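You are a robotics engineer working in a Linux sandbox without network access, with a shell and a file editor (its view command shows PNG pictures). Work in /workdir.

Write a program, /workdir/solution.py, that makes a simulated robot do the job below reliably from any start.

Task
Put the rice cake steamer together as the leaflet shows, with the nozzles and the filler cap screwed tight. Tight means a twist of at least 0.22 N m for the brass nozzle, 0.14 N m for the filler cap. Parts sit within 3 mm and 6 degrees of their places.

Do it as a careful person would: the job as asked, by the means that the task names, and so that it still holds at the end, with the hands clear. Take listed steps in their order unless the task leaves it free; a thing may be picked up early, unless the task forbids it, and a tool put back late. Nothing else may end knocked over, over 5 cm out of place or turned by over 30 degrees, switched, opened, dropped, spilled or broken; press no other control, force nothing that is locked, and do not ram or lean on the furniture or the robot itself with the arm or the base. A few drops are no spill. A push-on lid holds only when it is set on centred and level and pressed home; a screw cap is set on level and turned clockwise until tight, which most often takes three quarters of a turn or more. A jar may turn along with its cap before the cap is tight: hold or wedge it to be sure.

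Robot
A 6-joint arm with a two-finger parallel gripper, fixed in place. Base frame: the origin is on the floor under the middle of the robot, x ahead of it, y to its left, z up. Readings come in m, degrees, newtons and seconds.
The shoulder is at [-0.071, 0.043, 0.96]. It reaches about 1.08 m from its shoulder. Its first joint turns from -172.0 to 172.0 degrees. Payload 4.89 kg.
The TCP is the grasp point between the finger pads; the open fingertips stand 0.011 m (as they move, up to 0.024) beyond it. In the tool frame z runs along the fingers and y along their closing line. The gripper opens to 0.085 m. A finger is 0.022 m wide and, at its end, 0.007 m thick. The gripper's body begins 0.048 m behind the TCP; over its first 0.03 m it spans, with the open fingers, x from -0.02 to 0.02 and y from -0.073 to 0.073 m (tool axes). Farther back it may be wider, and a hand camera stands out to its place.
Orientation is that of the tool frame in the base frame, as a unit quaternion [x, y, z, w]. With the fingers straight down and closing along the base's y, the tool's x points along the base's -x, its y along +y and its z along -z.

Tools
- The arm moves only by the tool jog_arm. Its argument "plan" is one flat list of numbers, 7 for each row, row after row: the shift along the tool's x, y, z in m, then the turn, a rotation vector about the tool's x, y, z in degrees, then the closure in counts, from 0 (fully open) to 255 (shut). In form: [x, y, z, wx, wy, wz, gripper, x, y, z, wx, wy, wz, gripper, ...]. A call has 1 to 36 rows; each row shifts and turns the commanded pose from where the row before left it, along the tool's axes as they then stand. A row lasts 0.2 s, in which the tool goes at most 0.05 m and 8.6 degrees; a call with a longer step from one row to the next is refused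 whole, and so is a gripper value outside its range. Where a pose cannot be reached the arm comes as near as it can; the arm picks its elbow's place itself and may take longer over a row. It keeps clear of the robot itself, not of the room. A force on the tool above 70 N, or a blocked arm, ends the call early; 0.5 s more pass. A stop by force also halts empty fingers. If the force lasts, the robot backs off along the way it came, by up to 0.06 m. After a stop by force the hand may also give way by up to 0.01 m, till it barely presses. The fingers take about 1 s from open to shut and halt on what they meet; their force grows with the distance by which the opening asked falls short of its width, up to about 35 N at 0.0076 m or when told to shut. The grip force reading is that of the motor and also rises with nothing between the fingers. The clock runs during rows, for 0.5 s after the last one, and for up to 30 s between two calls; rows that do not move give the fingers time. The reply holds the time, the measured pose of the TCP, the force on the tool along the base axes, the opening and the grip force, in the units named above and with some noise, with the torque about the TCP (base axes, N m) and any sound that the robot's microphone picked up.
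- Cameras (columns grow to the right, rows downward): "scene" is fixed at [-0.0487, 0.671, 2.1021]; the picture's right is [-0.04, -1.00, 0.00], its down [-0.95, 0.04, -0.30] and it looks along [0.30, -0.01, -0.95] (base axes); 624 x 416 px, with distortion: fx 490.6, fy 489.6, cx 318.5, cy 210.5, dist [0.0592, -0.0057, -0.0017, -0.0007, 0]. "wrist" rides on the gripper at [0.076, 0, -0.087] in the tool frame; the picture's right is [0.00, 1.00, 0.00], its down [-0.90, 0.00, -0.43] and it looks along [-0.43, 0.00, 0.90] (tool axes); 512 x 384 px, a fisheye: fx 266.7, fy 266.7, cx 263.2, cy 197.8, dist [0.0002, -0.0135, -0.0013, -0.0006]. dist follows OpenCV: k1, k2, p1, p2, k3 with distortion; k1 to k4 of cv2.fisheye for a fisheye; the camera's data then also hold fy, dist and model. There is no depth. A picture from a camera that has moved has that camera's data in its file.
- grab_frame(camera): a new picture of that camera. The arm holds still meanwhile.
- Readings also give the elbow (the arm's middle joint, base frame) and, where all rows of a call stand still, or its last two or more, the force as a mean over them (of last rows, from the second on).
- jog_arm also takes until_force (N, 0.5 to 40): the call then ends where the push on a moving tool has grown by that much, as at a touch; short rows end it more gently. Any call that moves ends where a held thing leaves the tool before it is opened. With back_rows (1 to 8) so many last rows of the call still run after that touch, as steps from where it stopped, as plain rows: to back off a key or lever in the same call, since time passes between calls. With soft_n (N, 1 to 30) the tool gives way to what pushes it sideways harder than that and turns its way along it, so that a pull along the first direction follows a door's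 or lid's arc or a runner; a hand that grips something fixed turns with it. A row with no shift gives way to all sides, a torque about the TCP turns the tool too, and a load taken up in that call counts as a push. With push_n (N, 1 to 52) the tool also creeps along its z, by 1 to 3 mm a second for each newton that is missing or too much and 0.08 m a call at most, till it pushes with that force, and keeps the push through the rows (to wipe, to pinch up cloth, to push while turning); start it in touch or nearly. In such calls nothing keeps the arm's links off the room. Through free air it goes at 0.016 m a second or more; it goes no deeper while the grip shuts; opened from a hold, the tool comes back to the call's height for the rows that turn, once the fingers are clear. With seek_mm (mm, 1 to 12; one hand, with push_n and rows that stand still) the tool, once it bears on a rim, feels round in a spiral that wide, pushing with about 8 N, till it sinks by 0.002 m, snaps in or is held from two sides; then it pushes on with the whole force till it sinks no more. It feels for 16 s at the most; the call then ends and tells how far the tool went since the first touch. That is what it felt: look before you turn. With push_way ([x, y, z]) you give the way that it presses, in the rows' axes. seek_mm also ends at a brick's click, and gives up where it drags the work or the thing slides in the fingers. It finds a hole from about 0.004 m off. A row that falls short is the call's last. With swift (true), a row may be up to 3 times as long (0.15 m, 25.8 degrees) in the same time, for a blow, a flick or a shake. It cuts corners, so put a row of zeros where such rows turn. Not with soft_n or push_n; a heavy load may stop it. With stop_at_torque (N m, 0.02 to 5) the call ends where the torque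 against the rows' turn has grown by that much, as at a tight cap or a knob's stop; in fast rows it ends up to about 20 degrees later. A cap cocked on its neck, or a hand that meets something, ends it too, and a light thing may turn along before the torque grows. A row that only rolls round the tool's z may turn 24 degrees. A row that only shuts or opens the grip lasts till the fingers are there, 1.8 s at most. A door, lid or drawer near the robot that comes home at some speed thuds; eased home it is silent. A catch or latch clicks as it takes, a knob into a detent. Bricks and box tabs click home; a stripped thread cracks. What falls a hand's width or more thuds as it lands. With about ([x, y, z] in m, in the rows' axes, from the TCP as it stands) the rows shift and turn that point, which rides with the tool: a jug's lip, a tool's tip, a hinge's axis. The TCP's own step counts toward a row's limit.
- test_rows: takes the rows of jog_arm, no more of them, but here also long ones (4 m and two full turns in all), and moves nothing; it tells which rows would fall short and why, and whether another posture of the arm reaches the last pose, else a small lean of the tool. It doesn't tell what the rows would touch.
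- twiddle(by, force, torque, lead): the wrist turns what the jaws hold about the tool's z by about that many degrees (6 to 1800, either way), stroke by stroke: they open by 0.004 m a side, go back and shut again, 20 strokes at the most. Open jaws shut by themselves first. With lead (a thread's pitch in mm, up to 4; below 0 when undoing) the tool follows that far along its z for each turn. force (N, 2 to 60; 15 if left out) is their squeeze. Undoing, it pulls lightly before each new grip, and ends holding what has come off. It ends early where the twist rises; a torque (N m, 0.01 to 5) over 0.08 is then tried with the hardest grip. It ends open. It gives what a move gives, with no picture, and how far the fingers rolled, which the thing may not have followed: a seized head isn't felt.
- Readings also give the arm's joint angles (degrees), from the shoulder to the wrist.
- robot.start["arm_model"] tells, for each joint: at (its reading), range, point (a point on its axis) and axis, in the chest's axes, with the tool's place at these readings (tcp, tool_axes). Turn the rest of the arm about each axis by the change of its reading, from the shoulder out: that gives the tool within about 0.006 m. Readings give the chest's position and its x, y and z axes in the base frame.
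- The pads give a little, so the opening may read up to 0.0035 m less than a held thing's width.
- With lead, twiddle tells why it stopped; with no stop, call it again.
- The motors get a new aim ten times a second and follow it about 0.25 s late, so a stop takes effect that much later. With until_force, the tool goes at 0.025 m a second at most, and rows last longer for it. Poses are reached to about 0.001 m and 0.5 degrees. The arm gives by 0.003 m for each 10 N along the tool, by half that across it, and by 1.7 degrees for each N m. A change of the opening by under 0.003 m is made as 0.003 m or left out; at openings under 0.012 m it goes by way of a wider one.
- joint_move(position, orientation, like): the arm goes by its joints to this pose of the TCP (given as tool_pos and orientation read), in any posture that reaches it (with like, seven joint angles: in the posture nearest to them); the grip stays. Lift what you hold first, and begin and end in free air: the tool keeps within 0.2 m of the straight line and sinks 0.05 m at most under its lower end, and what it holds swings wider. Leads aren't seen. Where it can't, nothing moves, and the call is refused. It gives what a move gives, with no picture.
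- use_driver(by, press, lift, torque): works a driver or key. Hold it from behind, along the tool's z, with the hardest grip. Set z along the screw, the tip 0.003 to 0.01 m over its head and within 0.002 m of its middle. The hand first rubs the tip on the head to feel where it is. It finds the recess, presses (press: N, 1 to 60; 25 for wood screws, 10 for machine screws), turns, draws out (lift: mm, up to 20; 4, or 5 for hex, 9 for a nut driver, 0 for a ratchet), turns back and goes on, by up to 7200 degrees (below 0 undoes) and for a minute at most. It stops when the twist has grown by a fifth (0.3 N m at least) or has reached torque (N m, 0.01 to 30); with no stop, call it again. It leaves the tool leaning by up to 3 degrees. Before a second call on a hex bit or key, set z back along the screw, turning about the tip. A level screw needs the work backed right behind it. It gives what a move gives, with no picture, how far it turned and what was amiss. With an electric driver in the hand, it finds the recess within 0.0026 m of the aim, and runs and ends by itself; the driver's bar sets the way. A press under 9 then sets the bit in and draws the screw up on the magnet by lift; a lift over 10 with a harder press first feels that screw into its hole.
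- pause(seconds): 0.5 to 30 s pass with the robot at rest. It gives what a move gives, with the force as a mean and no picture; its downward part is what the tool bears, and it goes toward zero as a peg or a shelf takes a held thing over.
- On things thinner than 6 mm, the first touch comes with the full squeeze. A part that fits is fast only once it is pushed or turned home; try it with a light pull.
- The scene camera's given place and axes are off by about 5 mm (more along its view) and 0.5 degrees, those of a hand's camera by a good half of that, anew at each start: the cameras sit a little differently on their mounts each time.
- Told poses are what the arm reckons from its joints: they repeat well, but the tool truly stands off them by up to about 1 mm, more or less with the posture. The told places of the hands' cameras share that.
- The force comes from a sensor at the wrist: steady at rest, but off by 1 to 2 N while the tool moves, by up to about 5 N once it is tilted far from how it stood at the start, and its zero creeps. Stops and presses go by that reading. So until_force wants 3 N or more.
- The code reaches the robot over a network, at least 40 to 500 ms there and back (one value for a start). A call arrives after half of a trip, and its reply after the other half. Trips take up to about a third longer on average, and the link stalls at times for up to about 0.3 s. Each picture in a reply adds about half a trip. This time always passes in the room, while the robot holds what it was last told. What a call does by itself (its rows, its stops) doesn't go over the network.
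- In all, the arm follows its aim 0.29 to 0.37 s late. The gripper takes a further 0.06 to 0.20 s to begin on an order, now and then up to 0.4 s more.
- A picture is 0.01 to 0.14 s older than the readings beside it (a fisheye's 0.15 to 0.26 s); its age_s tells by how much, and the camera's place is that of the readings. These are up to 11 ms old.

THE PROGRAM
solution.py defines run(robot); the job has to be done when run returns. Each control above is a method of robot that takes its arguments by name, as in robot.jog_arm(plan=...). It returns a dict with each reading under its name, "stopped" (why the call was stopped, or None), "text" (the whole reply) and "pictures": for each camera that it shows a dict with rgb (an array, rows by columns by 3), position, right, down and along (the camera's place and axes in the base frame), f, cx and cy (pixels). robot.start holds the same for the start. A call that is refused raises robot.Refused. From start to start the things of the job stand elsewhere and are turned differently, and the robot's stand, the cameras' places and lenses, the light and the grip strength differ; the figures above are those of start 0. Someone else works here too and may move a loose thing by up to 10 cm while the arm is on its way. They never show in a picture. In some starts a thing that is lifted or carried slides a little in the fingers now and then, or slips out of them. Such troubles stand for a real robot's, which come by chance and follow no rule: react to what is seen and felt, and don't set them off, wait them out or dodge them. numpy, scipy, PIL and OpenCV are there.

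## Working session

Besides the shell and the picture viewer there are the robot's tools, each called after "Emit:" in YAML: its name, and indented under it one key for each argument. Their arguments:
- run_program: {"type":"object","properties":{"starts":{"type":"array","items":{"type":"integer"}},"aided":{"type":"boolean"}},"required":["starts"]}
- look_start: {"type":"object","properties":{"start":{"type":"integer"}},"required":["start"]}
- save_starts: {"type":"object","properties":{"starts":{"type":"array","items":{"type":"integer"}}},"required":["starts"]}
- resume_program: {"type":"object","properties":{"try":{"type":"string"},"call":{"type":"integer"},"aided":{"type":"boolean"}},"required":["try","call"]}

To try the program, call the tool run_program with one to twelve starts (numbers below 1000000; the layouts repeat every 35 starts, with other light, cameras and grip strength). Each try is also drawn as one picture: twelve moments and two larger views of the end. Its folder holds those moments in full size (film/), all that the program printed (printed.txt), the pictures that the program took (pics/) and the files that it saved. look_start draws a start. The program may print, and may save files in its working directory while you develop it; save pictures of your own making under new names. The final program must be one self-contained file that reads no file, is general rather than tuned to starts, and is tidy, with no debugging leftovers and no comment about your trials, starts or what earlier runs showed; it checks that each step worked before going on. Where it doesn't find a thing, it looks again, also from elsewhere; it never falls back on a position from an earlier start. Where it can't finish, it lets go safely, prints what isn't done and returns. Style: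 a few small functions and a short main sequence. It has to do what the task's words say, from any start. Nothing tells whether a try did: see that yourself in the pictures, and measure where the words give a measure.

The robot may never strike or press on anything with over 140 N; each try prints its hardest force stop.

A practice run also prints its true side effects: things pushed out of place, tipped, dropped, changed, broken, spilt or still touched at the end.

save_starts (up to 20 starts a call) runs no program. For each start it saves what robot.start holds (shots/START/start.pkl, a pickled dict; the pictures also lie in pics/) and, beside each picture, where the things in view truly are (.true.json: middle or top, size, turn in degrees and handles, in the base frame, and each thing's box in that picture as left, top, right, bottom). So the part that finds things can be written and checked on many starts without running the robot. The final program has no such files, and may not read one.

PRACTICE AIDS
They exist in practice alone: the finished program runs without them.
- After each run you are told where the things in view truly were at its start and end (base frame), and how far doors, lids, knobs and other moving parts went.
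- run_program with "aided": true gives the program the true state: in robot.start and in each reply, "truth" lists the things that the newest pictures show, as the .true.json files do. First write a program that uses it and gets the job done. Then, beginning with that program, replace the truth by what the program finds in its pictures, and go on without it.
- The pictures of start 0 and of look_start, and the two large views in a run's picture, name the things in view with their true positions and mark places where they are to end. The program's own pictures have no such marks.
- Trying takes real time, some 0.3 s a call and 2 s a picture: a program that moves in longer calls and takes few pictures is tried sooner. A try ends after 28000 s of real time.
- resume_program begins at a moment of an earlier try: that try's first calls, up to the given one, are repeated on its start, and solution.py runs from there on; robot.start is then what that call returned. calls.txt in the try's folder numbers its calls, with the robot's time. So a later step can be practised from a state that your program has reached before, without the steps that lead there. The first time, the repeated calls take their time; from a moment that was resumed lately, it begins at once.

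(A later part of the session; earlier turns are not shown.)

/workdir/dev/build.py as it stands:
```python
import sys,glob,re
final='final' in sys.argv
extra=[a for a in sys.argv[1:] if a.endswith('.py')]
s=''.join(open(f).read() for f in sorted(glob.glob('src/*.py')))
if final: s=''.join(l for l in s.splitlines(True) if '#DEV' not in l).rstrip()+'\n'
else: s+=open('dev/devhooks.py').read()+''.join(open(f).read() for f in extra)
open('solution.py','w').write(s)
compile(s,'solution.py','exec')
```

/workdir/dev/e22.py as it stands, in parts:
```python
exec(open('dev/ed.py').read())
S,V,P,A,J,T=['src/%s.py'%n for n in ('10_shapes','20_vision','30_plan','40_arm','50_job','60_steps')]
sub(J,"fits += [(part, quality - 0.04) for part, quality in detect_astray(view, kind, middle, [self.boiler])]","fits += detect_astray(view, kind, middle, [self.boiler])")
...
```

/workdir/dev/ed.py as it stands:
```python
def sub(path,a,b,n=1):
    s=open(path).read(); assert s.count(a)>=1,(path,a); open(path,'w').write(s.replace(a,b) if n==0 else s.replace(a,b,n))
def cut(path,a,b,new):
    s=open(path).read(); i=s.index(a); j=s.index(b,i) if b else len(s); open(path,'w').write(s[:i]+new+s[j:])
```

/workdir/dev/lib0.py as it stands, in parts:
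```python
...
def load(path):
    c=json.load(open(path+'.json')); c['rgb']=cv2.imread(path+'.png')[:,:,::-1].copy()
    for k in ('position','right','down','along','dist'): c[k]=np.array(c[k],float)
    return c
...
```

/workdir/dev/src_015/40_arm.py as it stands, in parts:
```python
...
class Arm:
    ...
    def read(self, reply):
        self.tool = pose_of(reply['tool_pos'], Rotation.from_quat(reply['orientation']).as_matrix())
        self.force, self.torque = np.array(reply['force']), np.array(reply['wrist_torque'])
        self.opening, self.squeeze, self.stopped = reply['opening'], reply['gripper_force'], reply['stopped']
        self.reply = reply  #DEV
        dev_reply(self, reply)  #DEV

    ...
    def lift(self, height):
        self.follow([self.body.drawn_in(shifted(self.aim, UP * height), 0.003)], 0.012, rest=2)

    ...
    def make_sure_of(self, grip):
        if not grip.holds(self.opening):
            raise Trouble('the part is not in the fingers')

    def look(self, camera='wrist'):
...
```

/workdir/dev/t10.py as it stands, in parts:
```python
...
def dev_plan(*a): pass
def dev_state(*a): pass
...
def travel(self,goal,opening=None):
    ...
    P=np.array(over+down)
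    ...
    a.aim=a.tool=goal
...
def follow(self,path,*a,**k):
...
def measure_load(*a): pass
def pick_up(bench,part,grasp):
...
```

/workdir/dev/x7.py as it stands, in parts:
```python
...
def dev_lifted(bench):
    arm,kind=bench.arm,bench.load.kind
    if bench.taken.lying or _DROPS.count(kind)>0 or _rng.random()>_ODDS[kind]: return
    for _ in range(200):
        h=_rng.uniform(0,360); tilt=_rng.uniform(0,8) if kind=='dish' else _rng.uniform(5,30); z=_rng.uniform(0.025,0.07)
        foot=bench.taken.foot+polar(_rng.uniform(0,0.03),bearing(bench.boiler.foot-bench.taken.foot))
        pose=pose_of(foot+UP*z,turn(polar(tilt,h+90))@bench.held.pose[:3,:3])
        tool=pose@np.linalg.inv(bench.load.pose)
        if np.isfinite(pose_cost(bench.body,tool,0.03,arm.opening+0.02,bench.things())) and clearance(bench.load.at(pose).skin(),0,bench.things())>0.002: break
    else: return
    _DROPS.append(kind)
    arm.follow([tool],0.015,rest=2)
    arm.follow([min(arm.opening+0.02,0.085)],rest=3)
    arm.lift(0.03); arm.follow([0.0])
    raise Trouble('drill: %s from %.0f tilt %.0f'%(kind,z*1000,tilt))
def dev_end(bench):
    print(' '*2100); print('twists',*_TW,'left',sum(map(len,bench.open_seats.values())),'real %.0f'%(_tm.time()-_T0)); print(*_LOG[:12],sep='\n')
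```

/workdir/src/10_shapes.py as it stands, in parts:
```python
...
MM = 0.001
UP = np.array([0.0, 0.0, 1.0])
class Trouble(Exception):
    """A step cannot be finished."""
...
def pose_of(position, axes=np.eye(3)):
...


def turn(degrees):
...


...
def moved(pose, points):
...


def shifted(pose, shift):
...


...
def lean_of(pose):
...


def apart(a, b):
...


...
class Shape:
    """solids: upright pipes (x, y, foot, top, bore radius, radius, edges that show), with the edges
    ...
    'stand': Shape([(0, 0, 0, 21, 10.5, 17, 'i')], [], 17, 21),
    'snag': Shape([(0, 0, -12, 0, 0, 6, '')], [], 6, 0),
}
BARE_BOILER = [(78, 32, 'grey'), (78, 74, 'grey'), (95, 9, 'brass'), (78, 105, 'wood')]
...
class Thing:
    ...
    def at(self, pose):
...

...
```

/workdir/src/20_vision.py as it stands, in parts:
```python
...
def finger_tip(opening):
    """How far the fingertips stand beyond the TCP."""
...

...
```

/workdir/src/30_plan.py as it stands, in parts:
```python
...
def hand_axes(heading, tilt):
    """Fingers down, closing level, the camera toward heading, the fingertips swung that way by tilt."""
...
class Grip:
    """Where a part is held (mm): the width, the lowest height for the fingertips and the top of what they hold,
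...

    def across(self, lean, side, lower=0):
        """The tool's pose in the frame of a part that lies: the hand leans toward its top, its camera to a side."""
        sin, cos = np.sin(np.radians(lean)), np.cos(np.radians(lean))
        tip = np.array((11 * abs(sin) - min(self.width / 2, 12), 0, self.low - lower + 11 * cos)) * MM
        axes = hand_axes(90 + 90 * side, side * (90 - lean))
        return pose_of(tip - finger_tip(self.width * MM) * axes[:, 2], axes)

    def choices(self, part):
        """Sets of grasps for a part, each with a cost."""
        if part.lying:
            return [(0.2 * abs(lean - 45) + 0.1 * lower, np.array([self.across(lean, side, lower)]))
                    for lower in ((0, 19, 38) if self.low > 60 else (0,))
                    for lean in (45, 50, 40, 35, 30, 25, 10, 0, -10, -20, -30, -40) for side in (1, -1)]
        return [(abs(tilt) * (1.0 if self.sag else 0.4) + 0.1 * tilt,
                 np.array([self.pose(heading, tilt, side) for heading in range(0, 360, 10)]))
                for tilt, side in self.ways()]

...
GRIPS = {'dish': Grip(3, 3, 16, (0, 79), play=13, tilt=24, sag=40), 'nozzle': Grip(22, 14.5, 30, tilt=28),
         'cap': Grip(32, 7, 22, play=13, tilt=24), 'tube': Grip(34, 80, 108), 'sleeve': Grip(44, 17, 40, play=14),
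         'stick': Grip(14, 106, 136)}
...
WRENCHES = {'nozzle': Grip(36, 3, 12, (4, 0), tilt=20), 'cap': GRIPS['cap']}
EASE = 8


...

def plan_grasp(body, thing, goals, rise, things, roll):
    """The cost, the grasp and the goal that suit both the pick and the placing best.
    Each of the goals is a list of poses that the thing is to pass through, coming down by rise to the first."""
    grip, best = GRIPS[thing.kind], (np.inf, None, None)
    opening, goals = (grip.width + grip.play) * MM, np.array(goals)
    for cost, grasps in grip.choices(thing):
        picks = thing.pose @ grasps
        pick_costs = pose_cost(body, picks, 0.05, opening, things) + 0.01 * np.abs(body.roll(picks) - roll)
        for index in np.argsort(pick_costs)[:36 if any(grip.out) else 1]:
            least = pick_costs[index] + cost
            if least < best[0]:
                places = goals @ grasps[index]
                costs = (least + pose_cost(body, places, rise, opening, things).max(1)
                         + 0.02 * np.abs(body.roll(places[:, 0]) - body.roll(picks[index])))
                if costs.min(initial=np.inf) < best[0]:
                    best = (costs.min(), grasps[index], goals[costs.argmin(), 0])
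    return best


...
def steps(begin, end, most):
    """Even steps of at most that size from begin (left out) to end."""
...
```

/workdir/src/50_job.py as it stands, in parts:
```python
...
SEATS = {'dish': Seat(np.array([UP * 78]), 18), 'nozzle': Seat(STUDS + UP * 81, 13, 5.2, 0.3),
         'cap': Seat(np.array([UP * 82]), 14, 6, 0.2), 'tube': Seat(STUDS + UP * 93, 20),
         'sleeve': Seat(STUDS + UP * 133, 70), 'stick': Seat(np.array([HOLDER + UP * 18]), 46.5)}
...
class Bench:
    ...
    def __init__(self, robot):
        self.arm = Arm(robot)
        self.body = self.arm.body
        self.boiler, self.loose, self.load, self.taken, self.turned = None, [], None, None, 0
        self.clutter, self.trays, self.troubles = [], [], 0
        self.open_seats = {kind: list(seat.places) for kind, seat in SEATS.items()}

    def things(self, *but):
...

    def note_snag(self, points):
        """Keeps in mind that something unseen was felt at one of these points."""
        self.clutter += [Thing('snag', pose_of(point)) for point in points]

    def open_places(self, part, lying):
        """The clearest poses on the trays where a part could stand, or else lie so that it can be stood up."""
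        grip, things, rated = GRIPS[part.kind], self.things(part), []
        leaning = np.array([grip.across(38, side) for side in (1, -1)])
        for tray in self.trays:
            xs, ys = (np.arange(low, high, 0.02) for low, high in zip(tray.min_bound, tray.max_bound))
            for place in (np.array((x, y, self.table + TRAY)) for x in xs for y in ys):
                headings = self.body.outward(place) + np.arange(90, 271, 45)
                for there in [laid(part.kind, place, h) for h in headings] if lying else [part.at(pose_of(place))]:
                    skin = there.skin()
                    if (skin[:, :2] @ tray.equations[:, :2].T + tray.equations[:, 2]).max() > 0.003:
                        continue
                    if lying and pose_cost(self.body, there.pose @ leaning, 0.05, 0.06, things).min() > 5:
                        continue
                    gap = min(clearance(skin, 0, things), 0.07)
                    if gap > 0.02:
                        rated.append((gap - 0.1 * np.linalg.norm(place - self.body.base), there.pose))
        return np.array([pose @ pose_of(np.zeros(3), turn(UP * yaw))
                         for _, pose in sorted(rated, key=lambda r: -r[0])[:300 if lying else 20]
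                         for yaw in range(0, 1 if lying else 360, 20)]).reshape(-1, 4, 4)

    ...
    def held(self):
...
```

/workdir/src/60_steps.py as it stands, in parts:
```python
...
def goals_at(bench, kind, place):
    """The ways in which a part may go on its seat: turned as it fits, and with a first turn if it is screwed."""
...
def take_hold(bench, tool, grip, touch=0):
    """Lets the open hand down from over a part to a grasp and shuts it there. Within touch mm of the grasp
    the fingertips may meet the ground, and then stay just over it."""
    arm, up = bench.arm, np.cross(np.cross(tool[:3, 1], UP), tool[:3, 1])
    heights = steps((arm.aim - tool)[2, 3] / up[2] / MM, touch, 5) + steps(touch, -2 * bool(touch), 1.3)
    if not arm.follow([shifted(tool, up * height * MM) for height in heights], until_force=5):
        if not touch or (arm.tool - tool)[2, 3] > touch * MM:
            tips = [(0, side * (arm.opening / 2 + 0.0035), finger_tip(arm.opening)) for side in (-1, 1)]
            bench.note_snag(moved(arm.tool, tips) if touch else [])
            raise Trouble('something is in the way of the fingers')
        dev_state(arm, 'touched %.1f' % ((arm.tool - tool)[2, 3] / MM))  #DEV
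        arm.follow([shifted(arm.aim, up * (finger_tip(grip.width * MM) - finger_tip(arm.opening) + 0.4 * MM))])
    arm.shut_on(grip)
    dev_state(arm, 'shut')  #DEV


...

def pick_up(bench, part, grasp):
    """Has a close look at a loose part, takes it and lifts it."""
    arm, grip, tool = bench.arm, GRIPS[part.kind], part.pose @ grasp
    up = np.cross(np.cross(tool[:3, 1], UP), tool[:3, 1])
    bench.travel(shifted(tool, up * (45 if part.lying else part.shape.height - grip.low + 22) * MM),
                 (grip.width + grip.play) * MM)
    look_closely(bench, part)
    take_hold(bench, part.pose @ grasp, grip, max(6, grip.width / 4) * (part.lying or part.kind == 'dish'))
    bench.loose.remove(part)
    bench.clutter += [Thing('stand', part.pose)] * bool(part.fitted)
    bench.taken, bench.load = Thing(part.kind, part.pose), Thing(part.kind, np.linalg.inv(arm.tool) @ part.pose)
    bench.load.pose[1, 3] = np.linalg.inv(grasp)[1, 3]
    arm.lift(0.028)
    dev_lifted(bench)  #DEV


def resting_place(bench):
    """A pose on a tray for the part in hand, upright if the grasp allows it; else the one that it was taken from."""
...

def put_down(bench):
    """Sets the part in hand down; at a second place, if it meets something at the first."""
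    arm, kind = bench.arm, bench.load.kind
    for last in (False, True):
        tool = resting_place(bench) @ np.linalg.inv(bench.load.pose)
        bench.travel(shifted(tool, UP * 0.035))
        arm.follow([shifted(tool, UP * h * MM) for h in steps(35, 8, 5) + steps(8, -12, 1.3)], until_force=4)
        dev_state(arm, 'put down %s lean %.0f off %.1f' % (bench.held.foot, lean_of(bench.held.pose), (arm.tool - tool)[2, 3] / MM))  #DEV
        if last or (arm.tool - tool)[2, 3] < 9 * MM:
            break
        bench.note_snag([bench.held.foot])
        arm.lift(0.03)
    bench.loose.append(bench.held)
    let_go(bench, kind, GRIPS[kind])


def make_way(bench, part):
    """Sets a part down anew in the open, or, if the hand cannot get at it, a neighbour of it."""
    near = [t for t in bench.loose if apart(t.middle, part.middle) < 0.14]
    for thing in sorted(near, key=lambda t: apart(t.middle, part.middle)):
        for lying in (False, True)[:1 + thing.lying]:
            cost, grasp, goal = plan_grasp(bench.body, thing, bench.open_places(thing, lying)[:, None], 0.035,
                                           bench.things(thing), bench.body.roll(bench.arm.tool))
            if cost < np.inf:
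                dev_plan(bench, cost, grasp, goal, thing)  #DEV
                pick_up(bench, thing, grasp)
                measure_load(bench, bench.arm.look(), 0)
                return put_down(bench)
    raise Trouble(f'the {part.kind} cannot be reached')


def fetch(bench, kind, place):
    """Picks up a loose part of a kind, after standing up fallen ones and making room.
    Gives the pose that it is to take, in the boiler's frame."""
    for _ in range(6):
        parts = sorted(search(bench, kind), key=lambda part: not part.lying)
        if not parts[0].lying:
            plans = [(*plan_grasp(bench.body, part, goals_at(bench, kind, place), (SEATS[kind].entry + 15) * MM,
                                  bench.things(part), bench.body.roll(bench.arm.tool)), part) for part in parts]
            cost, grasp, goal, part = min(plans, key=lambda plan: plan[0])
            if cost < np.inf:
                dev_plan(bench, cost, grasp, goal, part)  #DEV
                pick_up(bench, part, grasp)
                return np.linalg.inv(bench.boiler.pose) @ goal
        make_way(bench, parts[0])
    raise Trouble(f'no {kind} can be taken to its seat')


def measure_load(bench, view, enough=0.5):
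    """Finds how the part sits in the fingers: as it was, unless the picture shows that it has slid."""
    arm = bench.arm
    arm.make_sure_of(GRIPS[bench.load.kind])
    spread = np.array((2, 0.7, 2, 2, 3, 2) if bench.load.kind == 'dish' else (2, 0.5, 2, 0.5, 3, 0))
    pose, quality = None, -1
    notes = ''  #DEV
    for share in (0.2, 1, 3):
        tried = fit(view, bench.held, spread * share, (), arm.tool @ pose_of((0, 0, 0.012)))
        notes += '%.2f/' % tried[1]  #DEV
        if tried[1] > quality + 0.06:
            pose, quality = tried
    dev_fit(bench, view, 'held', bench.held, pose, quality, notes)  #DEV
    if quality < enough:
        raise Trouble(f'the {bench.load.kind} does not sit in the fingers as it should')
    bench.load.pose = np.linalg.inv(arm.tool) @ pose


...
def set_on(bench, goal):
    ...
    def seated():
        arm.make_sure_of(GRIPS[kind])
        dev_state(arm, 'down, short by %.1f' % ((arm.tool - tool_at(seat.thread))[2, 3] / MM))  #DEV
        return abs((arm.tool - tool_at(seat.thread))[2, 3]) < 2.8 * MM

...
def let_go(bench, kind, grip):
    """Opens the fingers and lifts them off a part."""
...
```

View /workdir/dev/a.png

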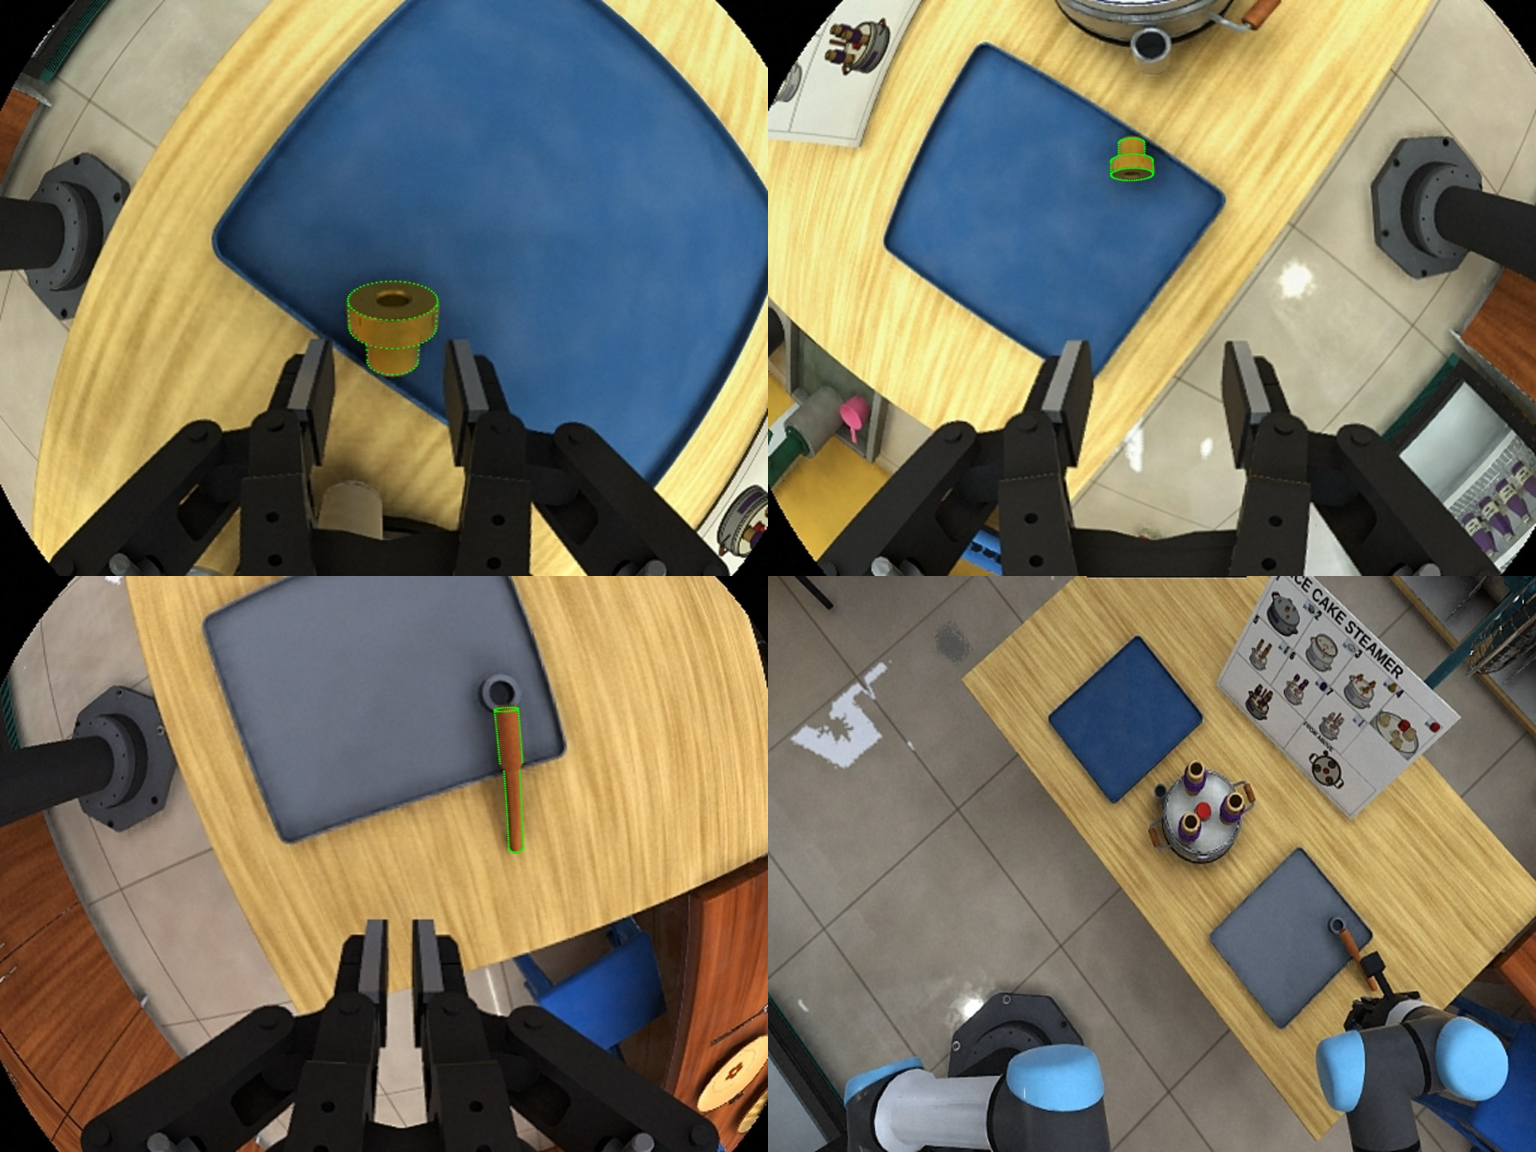

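```bash
cd /workdir && rm -rf dev/src_016 && cp -r src dev/src_016 && cat > dev/e23.py <<'EOF'
exec(open('dev/ed.py').read())
S,V,P,A,J,T=['src/%s.py'%n for n in ('10_shapes','20_vision','30_plan','40_arm','50_job','60_steps')]
sub(S,"""    'snag': Shape([(0, 0, -12, 0, 0, 6, '')], [], 6, 0),
""","")
cut(J,"    def note_snag(","    def open_places(","")
cut(P,"    def across(","        return [(abs(tilt) *",'''    def across(self, lean, side, roll=0):
        """The tool's pose in the frame of a part that lies: the hand leans toward its top, its camera to a side."""
        sin, cos = np.sin(np.radians(lean)), np.cos(np.radians(lean))
        tip = np.array((11 * abs(sin) - min(self.width / 2, 12), 0, self.low + 11 * cos)) * MM
        axes = hand_axes(90 + 90 * side, side * (90 - lean))
        return pose_of(np.zeros(3), turn(UP * roll)) @ pose_of(tip - finger_tip(self.width * MM) * axes[:, 2], axes)

    def choices(self, part):
        """Sets of grasps for a part, each with a cost."""
        if part.lying:
            return [(0.2 * abs(lean - 45) + 1.5 * abs(roll), np.array([self.across(lean, side, roll)]))
                    for roll in (0, 10, -10) for lean in (45, 50, 40, 35, 30, 25, 10, 0, -10, -20, -30, -40)
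                    for side in (1, -1)]
''')
sub(P,"EASE = 8\n","""# Where else a part that lies may be taken.
SPARE_GRIPS = {'nozzle': [Grip(36, 3, 12)], 'tube': [Grip(34, 61, 89), Grip(34, 44, 72)],
               'stick': [Grip(14, 87, 117), Grip(14, 66, 96), Grip(20, 22, 50)]}
EASE = 8
""")
sub(P,"def plan_grasp(body, thing, goals, rise, things, roll):","def plan_grasp(body, thing, grip, goals, rise, things, roll):")
sub(P,"""    grip, best = GRIPS[thing.kind], (np.inf, None, None)
    opening, goals = (grip.width + grip.play) * MM, np.array(goals)
""","""    best, opening, goals = (np.inf, None, None), (grip.width + grip.play) * MM, np.array(goals)
""")
sub(J,"""        self.boiler, self.loose, self.load, self.taken, self.turned = None, [], None, None, 0
        self.clutter, self.trays, self.troubles = [], [], 0
""","""        self.boiler, self.loose, self.clutter, self.trays = None, [], [], []
        self.load, self.grip, self.taken, self.turned, self.troubles = None, None, None, 0, 0
""")
sub(T,"""            tips = [(0, side * (arm.opening / 2 + 0.0035), finger_tip(arm.opening)) for side in (-1, 1)]
            bench.note_snag(moved(arm.tool, tips) if touch else [])
""","")
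sub(T,"def pick_up(bench, part, grasp):","def pick_up(bench, part, grip, grasp):")
sub(T,"    arm, grip, tool = bench.arm, GRIPS[part.kind], part.pose @ grasp\n","    arm, tool, bench.grip = bench.arm, part.pose @ grasp, grip\n")
cut(T,"def put_down(","def fetch(",'''def put_down(bench):
    """Sets the part in hand down; at a second place, if it meets something at the first."""
    arm = bench.arm
    for last in (False, True):
        there = bench.load.at(resting_place(bench))
        tool = there.pose @ np.linalg.inv(bench.load.pose)
        bench.travel(shifted(tool, UP * 0.035))
        arm.follow([shifted(tool, UP * h * MM) for h in steps(35, 8, 5) + steps(8, -12, 1.3)], until_force=4)
        dev_state(arm, 'put down %s lean %.0f off %.1f' % (bench.held.foot, lean_of(bench.held.pose), (arm.tool - tool)[2, 3] / MM))  #DEV
        if last or (arm.tool - tool)[2, 3] < 9 * MM:
            break
        bench.clutter.append(there)
        arm.lift(0.03)
    bench.loose.append(bench.held)
    let_go(bench, there.kind, bench.grip)


def make_way(bench, part):
    """Sets a part down anew in the open, or, if the hand cannot get at it, a neighbour of it.
    After trouble, a part that lies is taken at another place than before."""
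    near = [t for t in bench.loose if apart(t.middle, part.middle) < 0.14]
    for thing in sorted(near, key=lambda t: apart(t.middle, part.middle)):
        grips = [GRIPS[thing.kind]] + SPARE_GRIPS.get(thing.kind, []) * int(thing.lying)
        for lying in (False, True)[:1 + thing.lying]:
            goals = bench.open_places(thing, lying)[:, None]
            for grip in np.roll(grips, -max(bench.troubles - 1, 0)):
                cost, grasp, goal = plan_grasp(bench.body, thing, grip, goals, 0.035, bench.things(thing),
                                               bench.body.roll(bench.arm.tool))
                if cost < np.inf:
                    dev_plan(bench, cost, grasp, goal, thing)  #DEV
                    pick_up(bench, thing, grip, grasp)
                    measure_load(bench, bench.arm.look(), 0)
                    return put_down(bench)
    raise Trouble(f'the {part.kind} cannot be reached')


''')
sub(T,"""            plans = [(*plan_grasp(bench.body, part, goals_at(bench, kind, place), (SEATS[kind].entry + 15) * MM,
                                  bench.things(part), bench.body.roll(bench.arm.tool)), part) for part in parts]""",
"""            goals, rise = goals_at(bench, kind, place), (SEATS[kind].entry + 15) * MM
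            plans = [(*plan_grasp(bench.body, part, GRIPS[kind], goals, rise, bench.things(part),
                                  bench.body.roll(bench.arm.tool)), part) for part in parts]""")
sub(T,"                pick_up(bench, part, grasp)\n","                pick_up(bench, part, GRIPS[kind], grasp)\n")
sub(T,"    arm.make_sure_of(GRIPS[bench.load.kind])\n","    arm.make_sure_of(bench.grip)\n")
sub(T,"        arm.make_sure_of(GRIPS[kind])\n","        arm.make_sure_of(bench.grip)\n")
EOF
python3 dev/e23.py && python3 dev/build.py dev/x7.py && cat dev/t10.py | head -60
```

```text
# offline: planning for fallen and moved parts
src=open('dev/t4.py').read().split("if __name__")[0]; exec(src)
import time
from multiprocessing import Pool
def dev_plan(*a): pass
def dev_state(*a): pass
LOG=[]
def travel(self,goal,opening=None):
    a=self.arm; over,down=route(self.body,a.aim,goal,max(a.opening,opening or 0),self.things(),self.load)
    P=np.array(over+down)
    if self.body.slack(P).min()<0.001 or np.abs(self.body.roll(P)).max()>172 or np.abs(np.diff(self.body.roll(P))).max()>25: LOG.append('!path(%.0f,%.0f,%.0f)'%(self.body.slack(P).min()*1000,np.abs(self.body.roll(P)).max(),np.abs(np.diff(self.body.roll(P))).max()))
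    a.aim=a.tool=goal
    if opening: a.opening=opening
Bench.travel=travel
def follow(self,path,*a,**k):
    for p in path:
        if np.ndim(p): self.aim=self.tool=p
        else: self.opening=p
    if k.get('until_force'): self.aim=self.tool=shifted(self.aim,UP*0.012)
    return True
Arm.follow=follow; Arm.look=lambda s:None
def measure_load(*a): pass
def pick_up(bench,part,grasp):
    arm,grip=bench.arm,GRIPS[part.kind]; tool=part.pose@grasp
    bench.travel(shifted(tool,UP*(45 if part.lying else part.shape.height-grip.low+22)*MM),(grip.width+grip.play)*MM)
    arm.aim=arm.tool=tool; arm.opening=grip.width*MM
    bench.loose.remove(part); bench.taken=part; bench.load=Thing(part.kind,np.linalg.inv(grasp)); arm.lift(0.028)
    LOG.append('%s%s t%.0f'%(part.kind[:3],'L' if part.lying else '',180-lean_of(tool)))
def search(bench,kind):
    bench.look_at(np.mean([t.foot for t in bench.loose if t.kind==kind],0),0.33,-90,5)
    return [t for t in bench.loose if t.kind==kind]
def case(a):
    s,kind,mode,seed=a; rng=np.random.default_rng([s,seed]); LOG.clear()
    bench,_=world(s); bench.body.ground=0.744
    groups = [[t.skin()[:, :2] for t in bench.loose if np.linalg.norm(t.foot - side) < 0.25] for side in bench.sides]
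    bench.trays = [ConvexHull(np.vstack(group)) for group in groups if group]
    if sum(map(len,groups))!=12: LOG.append('!groups')
    order=[k for k in SEATS for _ in SEATS[k].places]; n=rng.choice([i for i,k in enumerate(order) if k==kind])
    for k in order[:n+1]:
        seats=bench.open_seats[k]; seats.sort(key=lambda place: np.linalg.norm(bench.seated(k, place).foot - bench.body.base))
    for k in order[:n]:
        x0,y0,z0=bench.open_seats[k].pop(); L=[t for t in bench.loose if t.kind==k]; part=L[rng.integers(len(L))]; bench.loose.remove(part)
        bench.boiler.fitted+=tuple((x+x0,y+y0,f+z0,t+z0,*rest) for x,y,f,t,*rest in part.solids)
    L=[t for t in bench.loose if t.kind==kind]; part=L[rng.integers(len(L))]; f=part.foot.copy()
    if kind=='stick': bench.stands.append(Thing('stand',part.pose))
    for _ in range(500):
        h=rng.uniform(0,360)
        part.pose=laid(kind,f+polar(rng.uniform(0,0.09),rng.uniform(0,360)),h).pose if mode=='L' else pose_of(f+polar(rng.uniform(0.04,0.1),h))
        if clearance(part.skin(),0,bench.things(part))>0.003 and apart(part.middle,bench.boiler.pose)>0.1: break
    t0=time.time(); res='ok'
    try:
        while part in bench.loose or not bench.load:
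            if bench.load: bench.load=None
            fetch(bench,kind,bench.open_seats[kind][-1])
    except Trouble as e: res='FAIL '+str(e)
    return a,res,list(LOG),time.time()-t0,wrapped(h-bench.body.outward(f)),bench.body.slack(pose_of(part.middle[:3,3]+UP*0.02,hand_axes(0,0)))
if __name__=='__main__':
    C=[(s,k,sys.argv[1],int(sys.argv[2])) for k in sys.argv[3:] for s in range(20)]
    with Pool(4) as p:
        for a,res,log,t,h,sl in p.imap(case,C):
```

```bash
cd /workdir && sed -i 's/def pick_up(bench,part,grasp):/def pick_up(bench,part,grip,grasp):/; s/    arm,grip=bench.arm,GRIPS\[part.kind\]; tool=part.pose@grasp/    arm,bench.grip=bench.arm,grip; tool=part.pose@grasp/; s/bench.stands/bench.clutter/; s/self.aim=self.tool=shifted(self.aim,UP\*0.012)/self.aim=self.tool=shifted(self.aim,UP*0.012)/' dev/t10.py && tail -3 dev/t10.py && sed -i 's/with Pool(4)/with Pool(2)/' dev/t10.py && export OMP_NUM_THREADS=1 && timeout 570 python3 dev/t10.py L 1 stick nozzle tube 2>&1 | cut -c1-170
```

```text
    with Pool(4) as p:
        for a,res,log,t,h,sl in p.imap(case,C):
            if res!='ok' or any('!' in l for l in log) or (len(log)>(2 if a[2]=='L' else 1) and a[1] in('stick','cap','dish')) or len(log)>4: print(a[:2],res,' '.join(log),'%.0fs h%.0f sl%.0f'%(t,h,sl*1000))
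(0, 'stick') ok stiL t20 stiL t45 sti t24 5s h8 sl29
(1, 'stick') ok stiL t30 stiL t45 sti t0 5s h16 sl-18
(2, 'stick') ok stiL t10 stiL t40 sti t0 5s h-11 sl47
(7, 'stick') ok stiL t14 stiL t40 sti t12 4s h30 sl10
(12, 'stick') FAIL the stick cannot be reached  2s h-90 sl-44
(16, 'stick') ok stiL t30 stiL t40 sti t0 5s h24 sl-21
```

```bash
cd /workdir && export OMP_NUM_THREADS=1 && for seed in 1 2 3; do timeout 190 python3 dev/t10.py M $seed dish stick nozzle tube sleeve cap 2>&1 | cut -c1-170; echo --; done
```

```text
(1, 'dish') FAIL the dish cannot be reached  0s h42 sl-135
(10, 'dish') FAIL the dish cannot be reached  0s h-18 sl-158
(8, 'cap') ok tub t0 cap t12 1s h-160 sl215
(10, 'cap') ok tub t0 cap t0 1s h-124 sl33
--
(10, 'dish') FAIL the dish cannot be reached  0s h26 sl-151
--
(10, 'dish') FAIL the dish cannot be reached  0s h-47 sl-136
(10, 'cap') ok tub t0 cap t0 1s h150 sl39
--
```

```bash
cd /workdir && sed -i "s/tilt=_rng.uniform(0,8) if kind=='dish' else _rng.uniform(5,30)/tilt=_rng.uniform(0,8) if kind=='dish' else _rng.uniform(5,30) if kind in ('tube','stick') else _rng.uniform(25,48)/; s/^_ODDS=.*/_ODDS={'dish':0.25,'nozzle':0.25,'cap':0.3,'tube':0.2,'sleeve':0.2,'stick':0.7}/" dev/x7.py && sed -i "s/    print(' '\*2100); print('twists'/    print('.'); print('twists'/" dev/x7.py && python3 dev/build.py dev/x7.py && grep -n "2100" solution.py
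```

```text
1377:    print(' '*2100); print('twists',*_TW,'left',sum(map(len,bench.open_seats.values())),'real %.0f'%(_tm.time()-_T0)); print(*_LOG[:8],sep='\n')
```

```bash
cd /workdir && sed -i "s/    print('.'); print('twists'/    print(' '*2400); print('twists'/" dev/x7.py && python3 dev/build.py dev/x7.py
```

```text
(no output)
```

Emit:
run_program:
  starts: [37,39,40,46,48,49,51,53,71,82,77,87]
  aided: true

```text
start 37: the program ran to its end; ended at 1353 s after 512 calls; force stops 0; side effects: none; picture: runs/017_start37/film.png
truly, at the start (base frame, m): steamer boiler middle [0.565, 0.578, 0.788], turned 36.0 degrees; drip dish middle [0.344, 0.805, 0.752], turned -6.0 degrees; bamboo tube middle [0.695, 0.409, 0.799], turned -48.0 degrees; rattan sleeve middle [0.631, 0.35, 0.764], turned -48.0 degrees; bamboo tube middle [0.744, 0.355, 0.799], turned -8.0 degrees; rattan sleeve middle [0.659, 0.279, 0.764], turned 172.0 degrees; bamboo tube middle [0.805, 0.31, 0.799], turned -88.0 degrees; rattan sleeve middle [0.728, 0.244, 0.764], turned -48.0 degrees; push stick middle [0.84, 0.376, 0.813], turned -48.0 degrees; brass nozzle middle [0.217, 0.729, 0.76], turned -31.0 degrees; brass nozzle middle [0.258, 0.676, 0.76], turned 71.0 degrees; brass nozzle middle [0.337, 0.658, 0.76], turned -31.0 degrees; filler cap middle [0.773, 0.45, 0.755], turned -48.0 degrees; drip dish tray middle [0.323, 0.771, 0.747], turned -31.0 degrees
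truly, at the end (base frame, m): steamer boiler middle [0.564, 0.578, 0.788], turned 36.0 degrees; drip dish middle [0.565, 0.576, 0.826], turned -84.0 degrees; bamboo tube middle [0.619, 0.582, 0.888], turned -30.0 degrees; rattan sleeve middle [0.545, 0.526, 0.893], turned -38.0 degrees; bamboo tube middle [0.534, 0.62, 0.888], turned 79.0 degrees; rattan sleeve middle [0.619, 0.583, 0.893], turned -163.0 degrees; bamboo tube middle [0.545, 0.526, 0.888], turned -62.0 degrees; rattan sleeve middle [0.535, 0.62, 0.893], turned -12.0 degrees; push stick middle [0.467, 0.601, 0.827], turned -149.0 degrees; brass nozzle middle [0.544, 0.526, 0.837], turned -115.0 degrees; brass nozzle middle [0.534, 0.619, 0.837], turned 52.0 degrees; brass nozzle middle [0.619, 0.582, 0.837], turned 10.0 degrees; filler cap middle [0.566, 0.576, 0.833], turned 8.0 degrees; drip dish tray middle [0.323, 0.771, 0.747], turned -31.0 degrees; leaflet middle [0.823, 0.763, 0.873], turned -44.0 degrees
                                                                                                                                                                                                                                                                                                                                                                                                                                                                                                                                                                                                                                                                                                                                                                                                                                                                                                                                                                                                                                                                                                                                                                                                                                                                                                                                                                                                                                                            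                                                                                                                                                                                                                                                                                                                                                                                                                                                                                                                                                                                                                                                                                                                                                                                                                                                              
twists 0.34 0.35 0.38 0.23 left 0 real 3836
t=132 drill: nozzle from 61 tilt 33
t=679 drill: tube from 53 tilt 13
t=1026 drill: sleeve from 44 tilt 30
t=1134 drill: stick from 69 tilt 27
t=1210 the arm was stopped (stopped in row 5: the held thing left the tool; t

start 39: the program ran to its end; ended at 869 s after 371 calls; force stops 0; side effects: none; picture: runs/017_start39/film.png
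truly, at the start (base frame, m): steamer boiler middle [0.505, 0.639, 0.788], turned -117.0 degrees; drip dish middle [0.349, 0.851, 0.752], turned -21.0 degrees; bamboo tube middle [0.682, 0.477, 0.799], turned -46.0 degrees; rattan sleeve middle [0.619, 0.417, 0.764], turned -46.0 degrees; bamboo tube middle [0.715, 0.42, 0.799], turned -89.0 degrees; rattan sleeve middle [0.669, 0.365, 0.764], turned -46.0 degrees; bamboo tube middle [0.782, 0.373, 0.799], turned 34.0 degrees; rattan sleeve middle [0.719, 0.313, 0.764], turned -46.0 degrees; push stick middle [0.827, 0.448, 0.813], turned -46.0 degrees; brass nozzle middle [0.208, 0.81, 0.76], turned -46.0 degrees; brass nozzle middle [0.257, 0.76, 0.76], turned -46.0 degrees; brass nozzle middle [0.306, 0.71, 0.76], turned -46.0 degrees; filler cap middle [0.758, 0.52, 0.755], turned -46.0 degrees; bamboo tube tray middle [0.728, 0.422, 0.752], turned -46.0 degrees
truly, at the end (base frame, m): steamer boiler middle [0.506, 0.639, 0.788], turned -117.0 degrees; drip dish middle [0.504, 0.64, 0.826], turned 3.0 degrees; bamboo tube middle [0.553, 0.616, 0.888], turned -33.0 degrees; rattan sleeve middle [0.552, 0.615, 0.893], turned -32.0 degrees; bamboo tube middle [0.501, 0.694, 0.888], turned -66.0 degrees; rattan sleeve middle [0.501, 0.693, 0.893], turned -23.0 degrees; bamboo tube middle [0.459, 0.61, 0.888], turned 59.0 degrees; rattan sleeve middle [0.459, 0.61, 0.893], turned -22.0 degrees; push stick middle [0.603, 0.663, 0.827], turned -33.0 degrees; brass nozzle middle [0.552, 0.616, 0.837], turned -48.0 degrees; brass nozzle middle [0.501, 0.694, 0.837], turned -98.0 degrees; brass nozzle middle [0.458, 0.611, 0.837], turned 19.0 degrees; filler cap middle [0.504, 0.64, 0.833], turned -55.0 degrees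; leaflet middle [0.717, 0.912, 0.873], turned -45.0 degrees; bamboo tube tray middle [0.728, 0.422, 0.752], turned -46.0 degrees; drip dish tray middle [0.321, 0.823, 0.747], turned -46.0 degrees
64 real=2626 cpu=132
                                                                                                                                                                                                                                                                                                                                                                                                                                                                                                                                                                                                                                                                                                                                                                                                                                                                                                                                                                                                                                                                                                                                                                                                                                                                                                                                                                                                                                                                                                                                                                                                                                                                                                                                                                                                                                                                                                                                                                                                                                                                                                                                                                                                                                                                      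                                                                                                                                                                                                                          
twists 0.37 0.36 0.56 0.23 left 0 real 2632
t=561 drill: tube from 36 tilt 14

start 40: the program ran to its end; ended at 1141 s after 439 calls; force stops 0; side effects: none; picture: runs/017_start40/film.png
truly, at the start (base frame, m): steamer boiler middle [0.578, 0.672, 0.788], turned -35.0 degrees; drip dish middle [0.387, 0.89, 0.752], turned -21.0 degrees; bamboo tube middle [0.723, 0.505, 0.799], turned -49.0 degrees; rattan sleeve middle [0.657, 0.448, 0.764], turned -49.0 degrees; bamboo tube middle [0.77, 0.451, 0.799], turned -9.0 degrees; rattan sleeve middle [0.704, 0.394, 0.764], turned -49.0 degrees; bamboo tube middle [0.804, 0.387, 0.799], turned 165.0 degrees; rattan sleeve middle [0.732, 0.323, 0.764], turned 79.0 degrees; push stick middle [0.867, 0.469, 0.813], turned -49.0 degrees; brass nozzle middle [0.245, 0.849, 0.76], turned -46.0 degrees; brass nozzle middle [0.28, 0.79, 0.76], turned -19.0 degrees; brass nozzle middle [0.343, 0.749, 0.76], turned -46.0 degrees; filler cap middle [0.801, 0.544, 0.755], turned -49.0 degrees
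truly, at the end (base frame, m): steamer boiler middle [0.577, 0.672, 0.788], turned -36.0 degrees; drip dish middle [0.575, 0.67, 0.826], turned -36.0 degrees; bamboo tube middle [0.522, 0.676, 0.888], turned -61.0 degrees; rattan sleeve middle [0.522, 0.676, 0.893], turned -34.0 degrees; bamboo tube middle [0.597, 0.621, 0.888], turned 4.0 degrees; rattan sleeve middle [0.607, 0.714, 0.893], turned 25.0 degrees; bamboo tube middle [0.607, 0.714, 0.888], turned 148.0 degrees; rattan sleeve middle [0.597, 0.621, 0.893], turned 102.0 degrees; push stick middle [0.568, 0.772, 0.827], turned -26.0 degrees; brass nozzle middle [0.522, 0.676, 0.837], turned -31.0 degrees; brass nozzle middle [0.598, 0.621, 0.837], turned -55.0 degrees; brass nozzle middle [0.608, 0.714, 0.837], turned -128.0 degrees; filler cap middle [0.576, 0.67, 0.833], turned 6.0 degrees; drip dish tray middle [0.358, 0.862, 0.747], turned -46.0 degrees; leaflet middle [0.877, 0.807, 0.873], turned -50.0 degrees
                                                                                                                                                                                                                                                                                                                                                                                                                                                                                                                                                                                                                                                                                                                                                                                                                                                                                                                                                                                                                                                                                                                                                                                                                                                                                                                                                                                                                                                             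                                                                                                                                                                                                                                                                                                                                                                                                                                                                                                                                                                                                                                                                                                                                                                                                                                                                                                                                                                                                                    
twists 0.47 0.55 0.49 0.24 left 0 real 3376
t=696 drill: tube from 61 tilt 12
t=954 drill: sleeve from 61 tilt 28

start 46: the program ran to its end; ended at 495 s after 183 calls; force stops 0; side effects: none; picture: runs/017_start46/film.png
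truly, at the start (base frame, m): steamer boiler middle [0.535, 0.639, 0.788], turned -125.0 degrees; drip dish middle [0.32, 0.8, 0.752], turned -30.0 degrees; bamboo tube middle [0.653, 0.447, 0.799], turned -50.0 degrees; rattan sleeve middle [0.586, 0.391, 0.764], turned -50.0 degrees; bamboo tube middle [0.683, 0.369, 0.799], turned -150.0 degrees; rattan sleeve middle [0.633, 0.336, 0.764], turned -50.0 degrees; bamboo tube middle [0.733, 0.334, 0.799], turned 133.0 degrees; rattan sleeve middle [0.679, 0.28, 0.764], turned -50.0 degrees; push stick middle [0.797, 0.407, 0.813], turned -50.0 degrees; brass nozzle middle [0.174, 0.781, 0.76], turned -55.0 degrees; brass nozzle middle [0.214, 0.724, 0.76], turned -55.0 degrees; brass nozzle middle [0.255, 0.667, 0.76], turned -55.0 degrees; filler cap middle [0.732, 0.484, 0.755], turned -50.0 degrees
truly, at the end (base frame, m): steamer boiler middle [0.535, 0.639, 0.788], turned -126.0 degrees; drip dish middle [0.534, 0.641, 0.826], turned -6.0 degrees; bamboo tube middle [0.653, 0.447, 0.799], turned -50.0 degrees; rattan sleeve middle [0.586, 0.391, 0.764], turned -50.0 degrees; bamboo tube middle [0.683, 0.369, 0.799], turned -150.0 degrees; rattan sleeve middle [0.633, 0.336, 0.764], turned -50.0 degrees; bamboo tube middle [0.733, 0.334, 0.799], turned 133.0 degrees; rattan sleeve middle [0.679, 0.28, 0.764], turned -50.0 degrees; push stick middle [0.797, 0.407, 0.813], turned -50.0 degrees; brass nozzle middle [0.539, 0.694, 0.837], turned 44.0 degrees; brass nozzle middle [0.216, 0.671, 0.759], turned 8.0 degrees; brass nozzle middle [0.253, 0.666, 0.76], turned -54.0 degrees; filler cap middle [0.732, 0.484, 0.755], turned -50.0 degrees; drip dish tray middle [0.286, 0.775, 0.747], turned -55.0 degrees
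                                                                                                                                                                                                                                                                                                                                                                                                                                                                                                                                                                                                                                                                                                                                                                                                                                                                                                                                                                                                                                                                                                                                                                                                                                                                                                                                                                                                                                                                                                                                                                                                                                                                                                                                                                                                                                                                                                                                                                                                                                                                                                                                                                                                                                                     
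twists 0.40 left 10 real 1280
t=128 drill: nozzle from 56 tilt 42
t=277 something is in the way of the fingers
t=321 something is in the way of the fingers
t=365 something is in the way of the fingers
t=403 something is in the way of the fingers
t=444 the nozzle is no longer where it was
t=490 something is in the way of the fingers

start 48: the program ran to its end; ended at 1071 s after 448 calls; force stops 0; side effects: none; picture: runs/017_start48/film.png
truly, at the start (base frame, m): steamer boiler middle [0.502, 0.677, 0.788], turned -120.0 degrees; drip dish middle [0.338, 0.903, 0.752], turned -21.0 degrees; bamboo tube middle [0.643, 0.521, 0.799], turned -43.0 degrees; rattan sleeve middle [0.583, 0.457, 0.764], turned -43.0 degrees; bamboo tube middle [0.696, 0.471, 0.799], turned -3.0 degrees; rattan sleeve middle [0.636, 0.408, 0.764], turned -43.0 degrees; bamboo tube middle [0.748, 0.422, 0.799], turned 37.0 degrees; rattan sleeve middle [0.665, 0.337, 0.764], turned -102.0 degrees; push stick middle [0.79, 0.499, 0.813], turned -43.0 degrees; brass nozzle middle [0.196, 0.863, 0.76], turned -46.0 degrees; brass nozzle middle [0.219, 0.797, 0.76], turned -65.0 degrees; brass nozzle middle [0.293, 0.763, 0.76], turned -46.0 degrees; filler cap middle [0.718, 0.567, 0.755], turned -43.0 degrees
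truly, at the end (base frame, m): steamer boiler middle [0.502, 0.678, 0.788], turned -121.0 degrees; drip dish middle [0.501, 0.68, 0.826], turned -1.0 degrees; bamboo tube middle [0.501, 0.734, 0.888], turned -23.0 degrees; rattan sleeve middle [0.501, 0.734, 0.893], turned -14.0 degrees; bamboo tube middle [0.547, 0.651, 0.888], turned 16.0 degrees; rattan sleeve middle [0.547, 0.651, 0.893], turned -24.0 degrees; bamboo tube middle [0.453, 0.653, 0.888], turned 70.0 degrees; rattan sleeve middle [0.452, 0.653, 0.893], turned -63.0 degrees; push stick middle [0.6, 0.696, 0.827], turned 125.0 degrees; brass nozzle middle [0.5, 0.733, 0.837], turned 59.0 degrees; brass nozzle middle [0.453, 0.653, 0.837], turned -13.0 degrees; brass nozzle middle [0.546, 0.652, 0.837], turned -4.0 degrees; filler cap middle [0.5, 0.679, 0.833], turned -24.0 degrees; leaflet middle [0.757, 0.867, 0.873], turned -46.0 degrees; bamboo tube tray middle [0.692, 0.468, 0.752], turned -43.0 degrees; drip dish tray middle [0.309, 0.876, 0.747], turned -46.0 degrees
                                                                                                                                                                                                                                                                                                                                                                                                                                                                                                                                                                                                                                                                                                                                                                                                                                                                                                                                                                                                                                                                                                                                                                                                                                                                                                                                                                                             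                                                                                                                                                                                                                                                                                                                                                                                                                                                                                                                                                                                                                                                                                                                                                                                                                                                                                                                                                                                                       
twists 0.35 0.45 0.39 0.23 left 0 real 3160
t=119 drill: nozzle from 52 tilt 33
t=265 the nozzle is no longer where it was
t=679 drill: tube from 41 tilt 5
t=949 drill: stick from 67 tilt 24

start 49: the program ran to its end; ended at 864 s after 393 calls; force stops 0; side effects: none; picture: runs/017_start49/film.png
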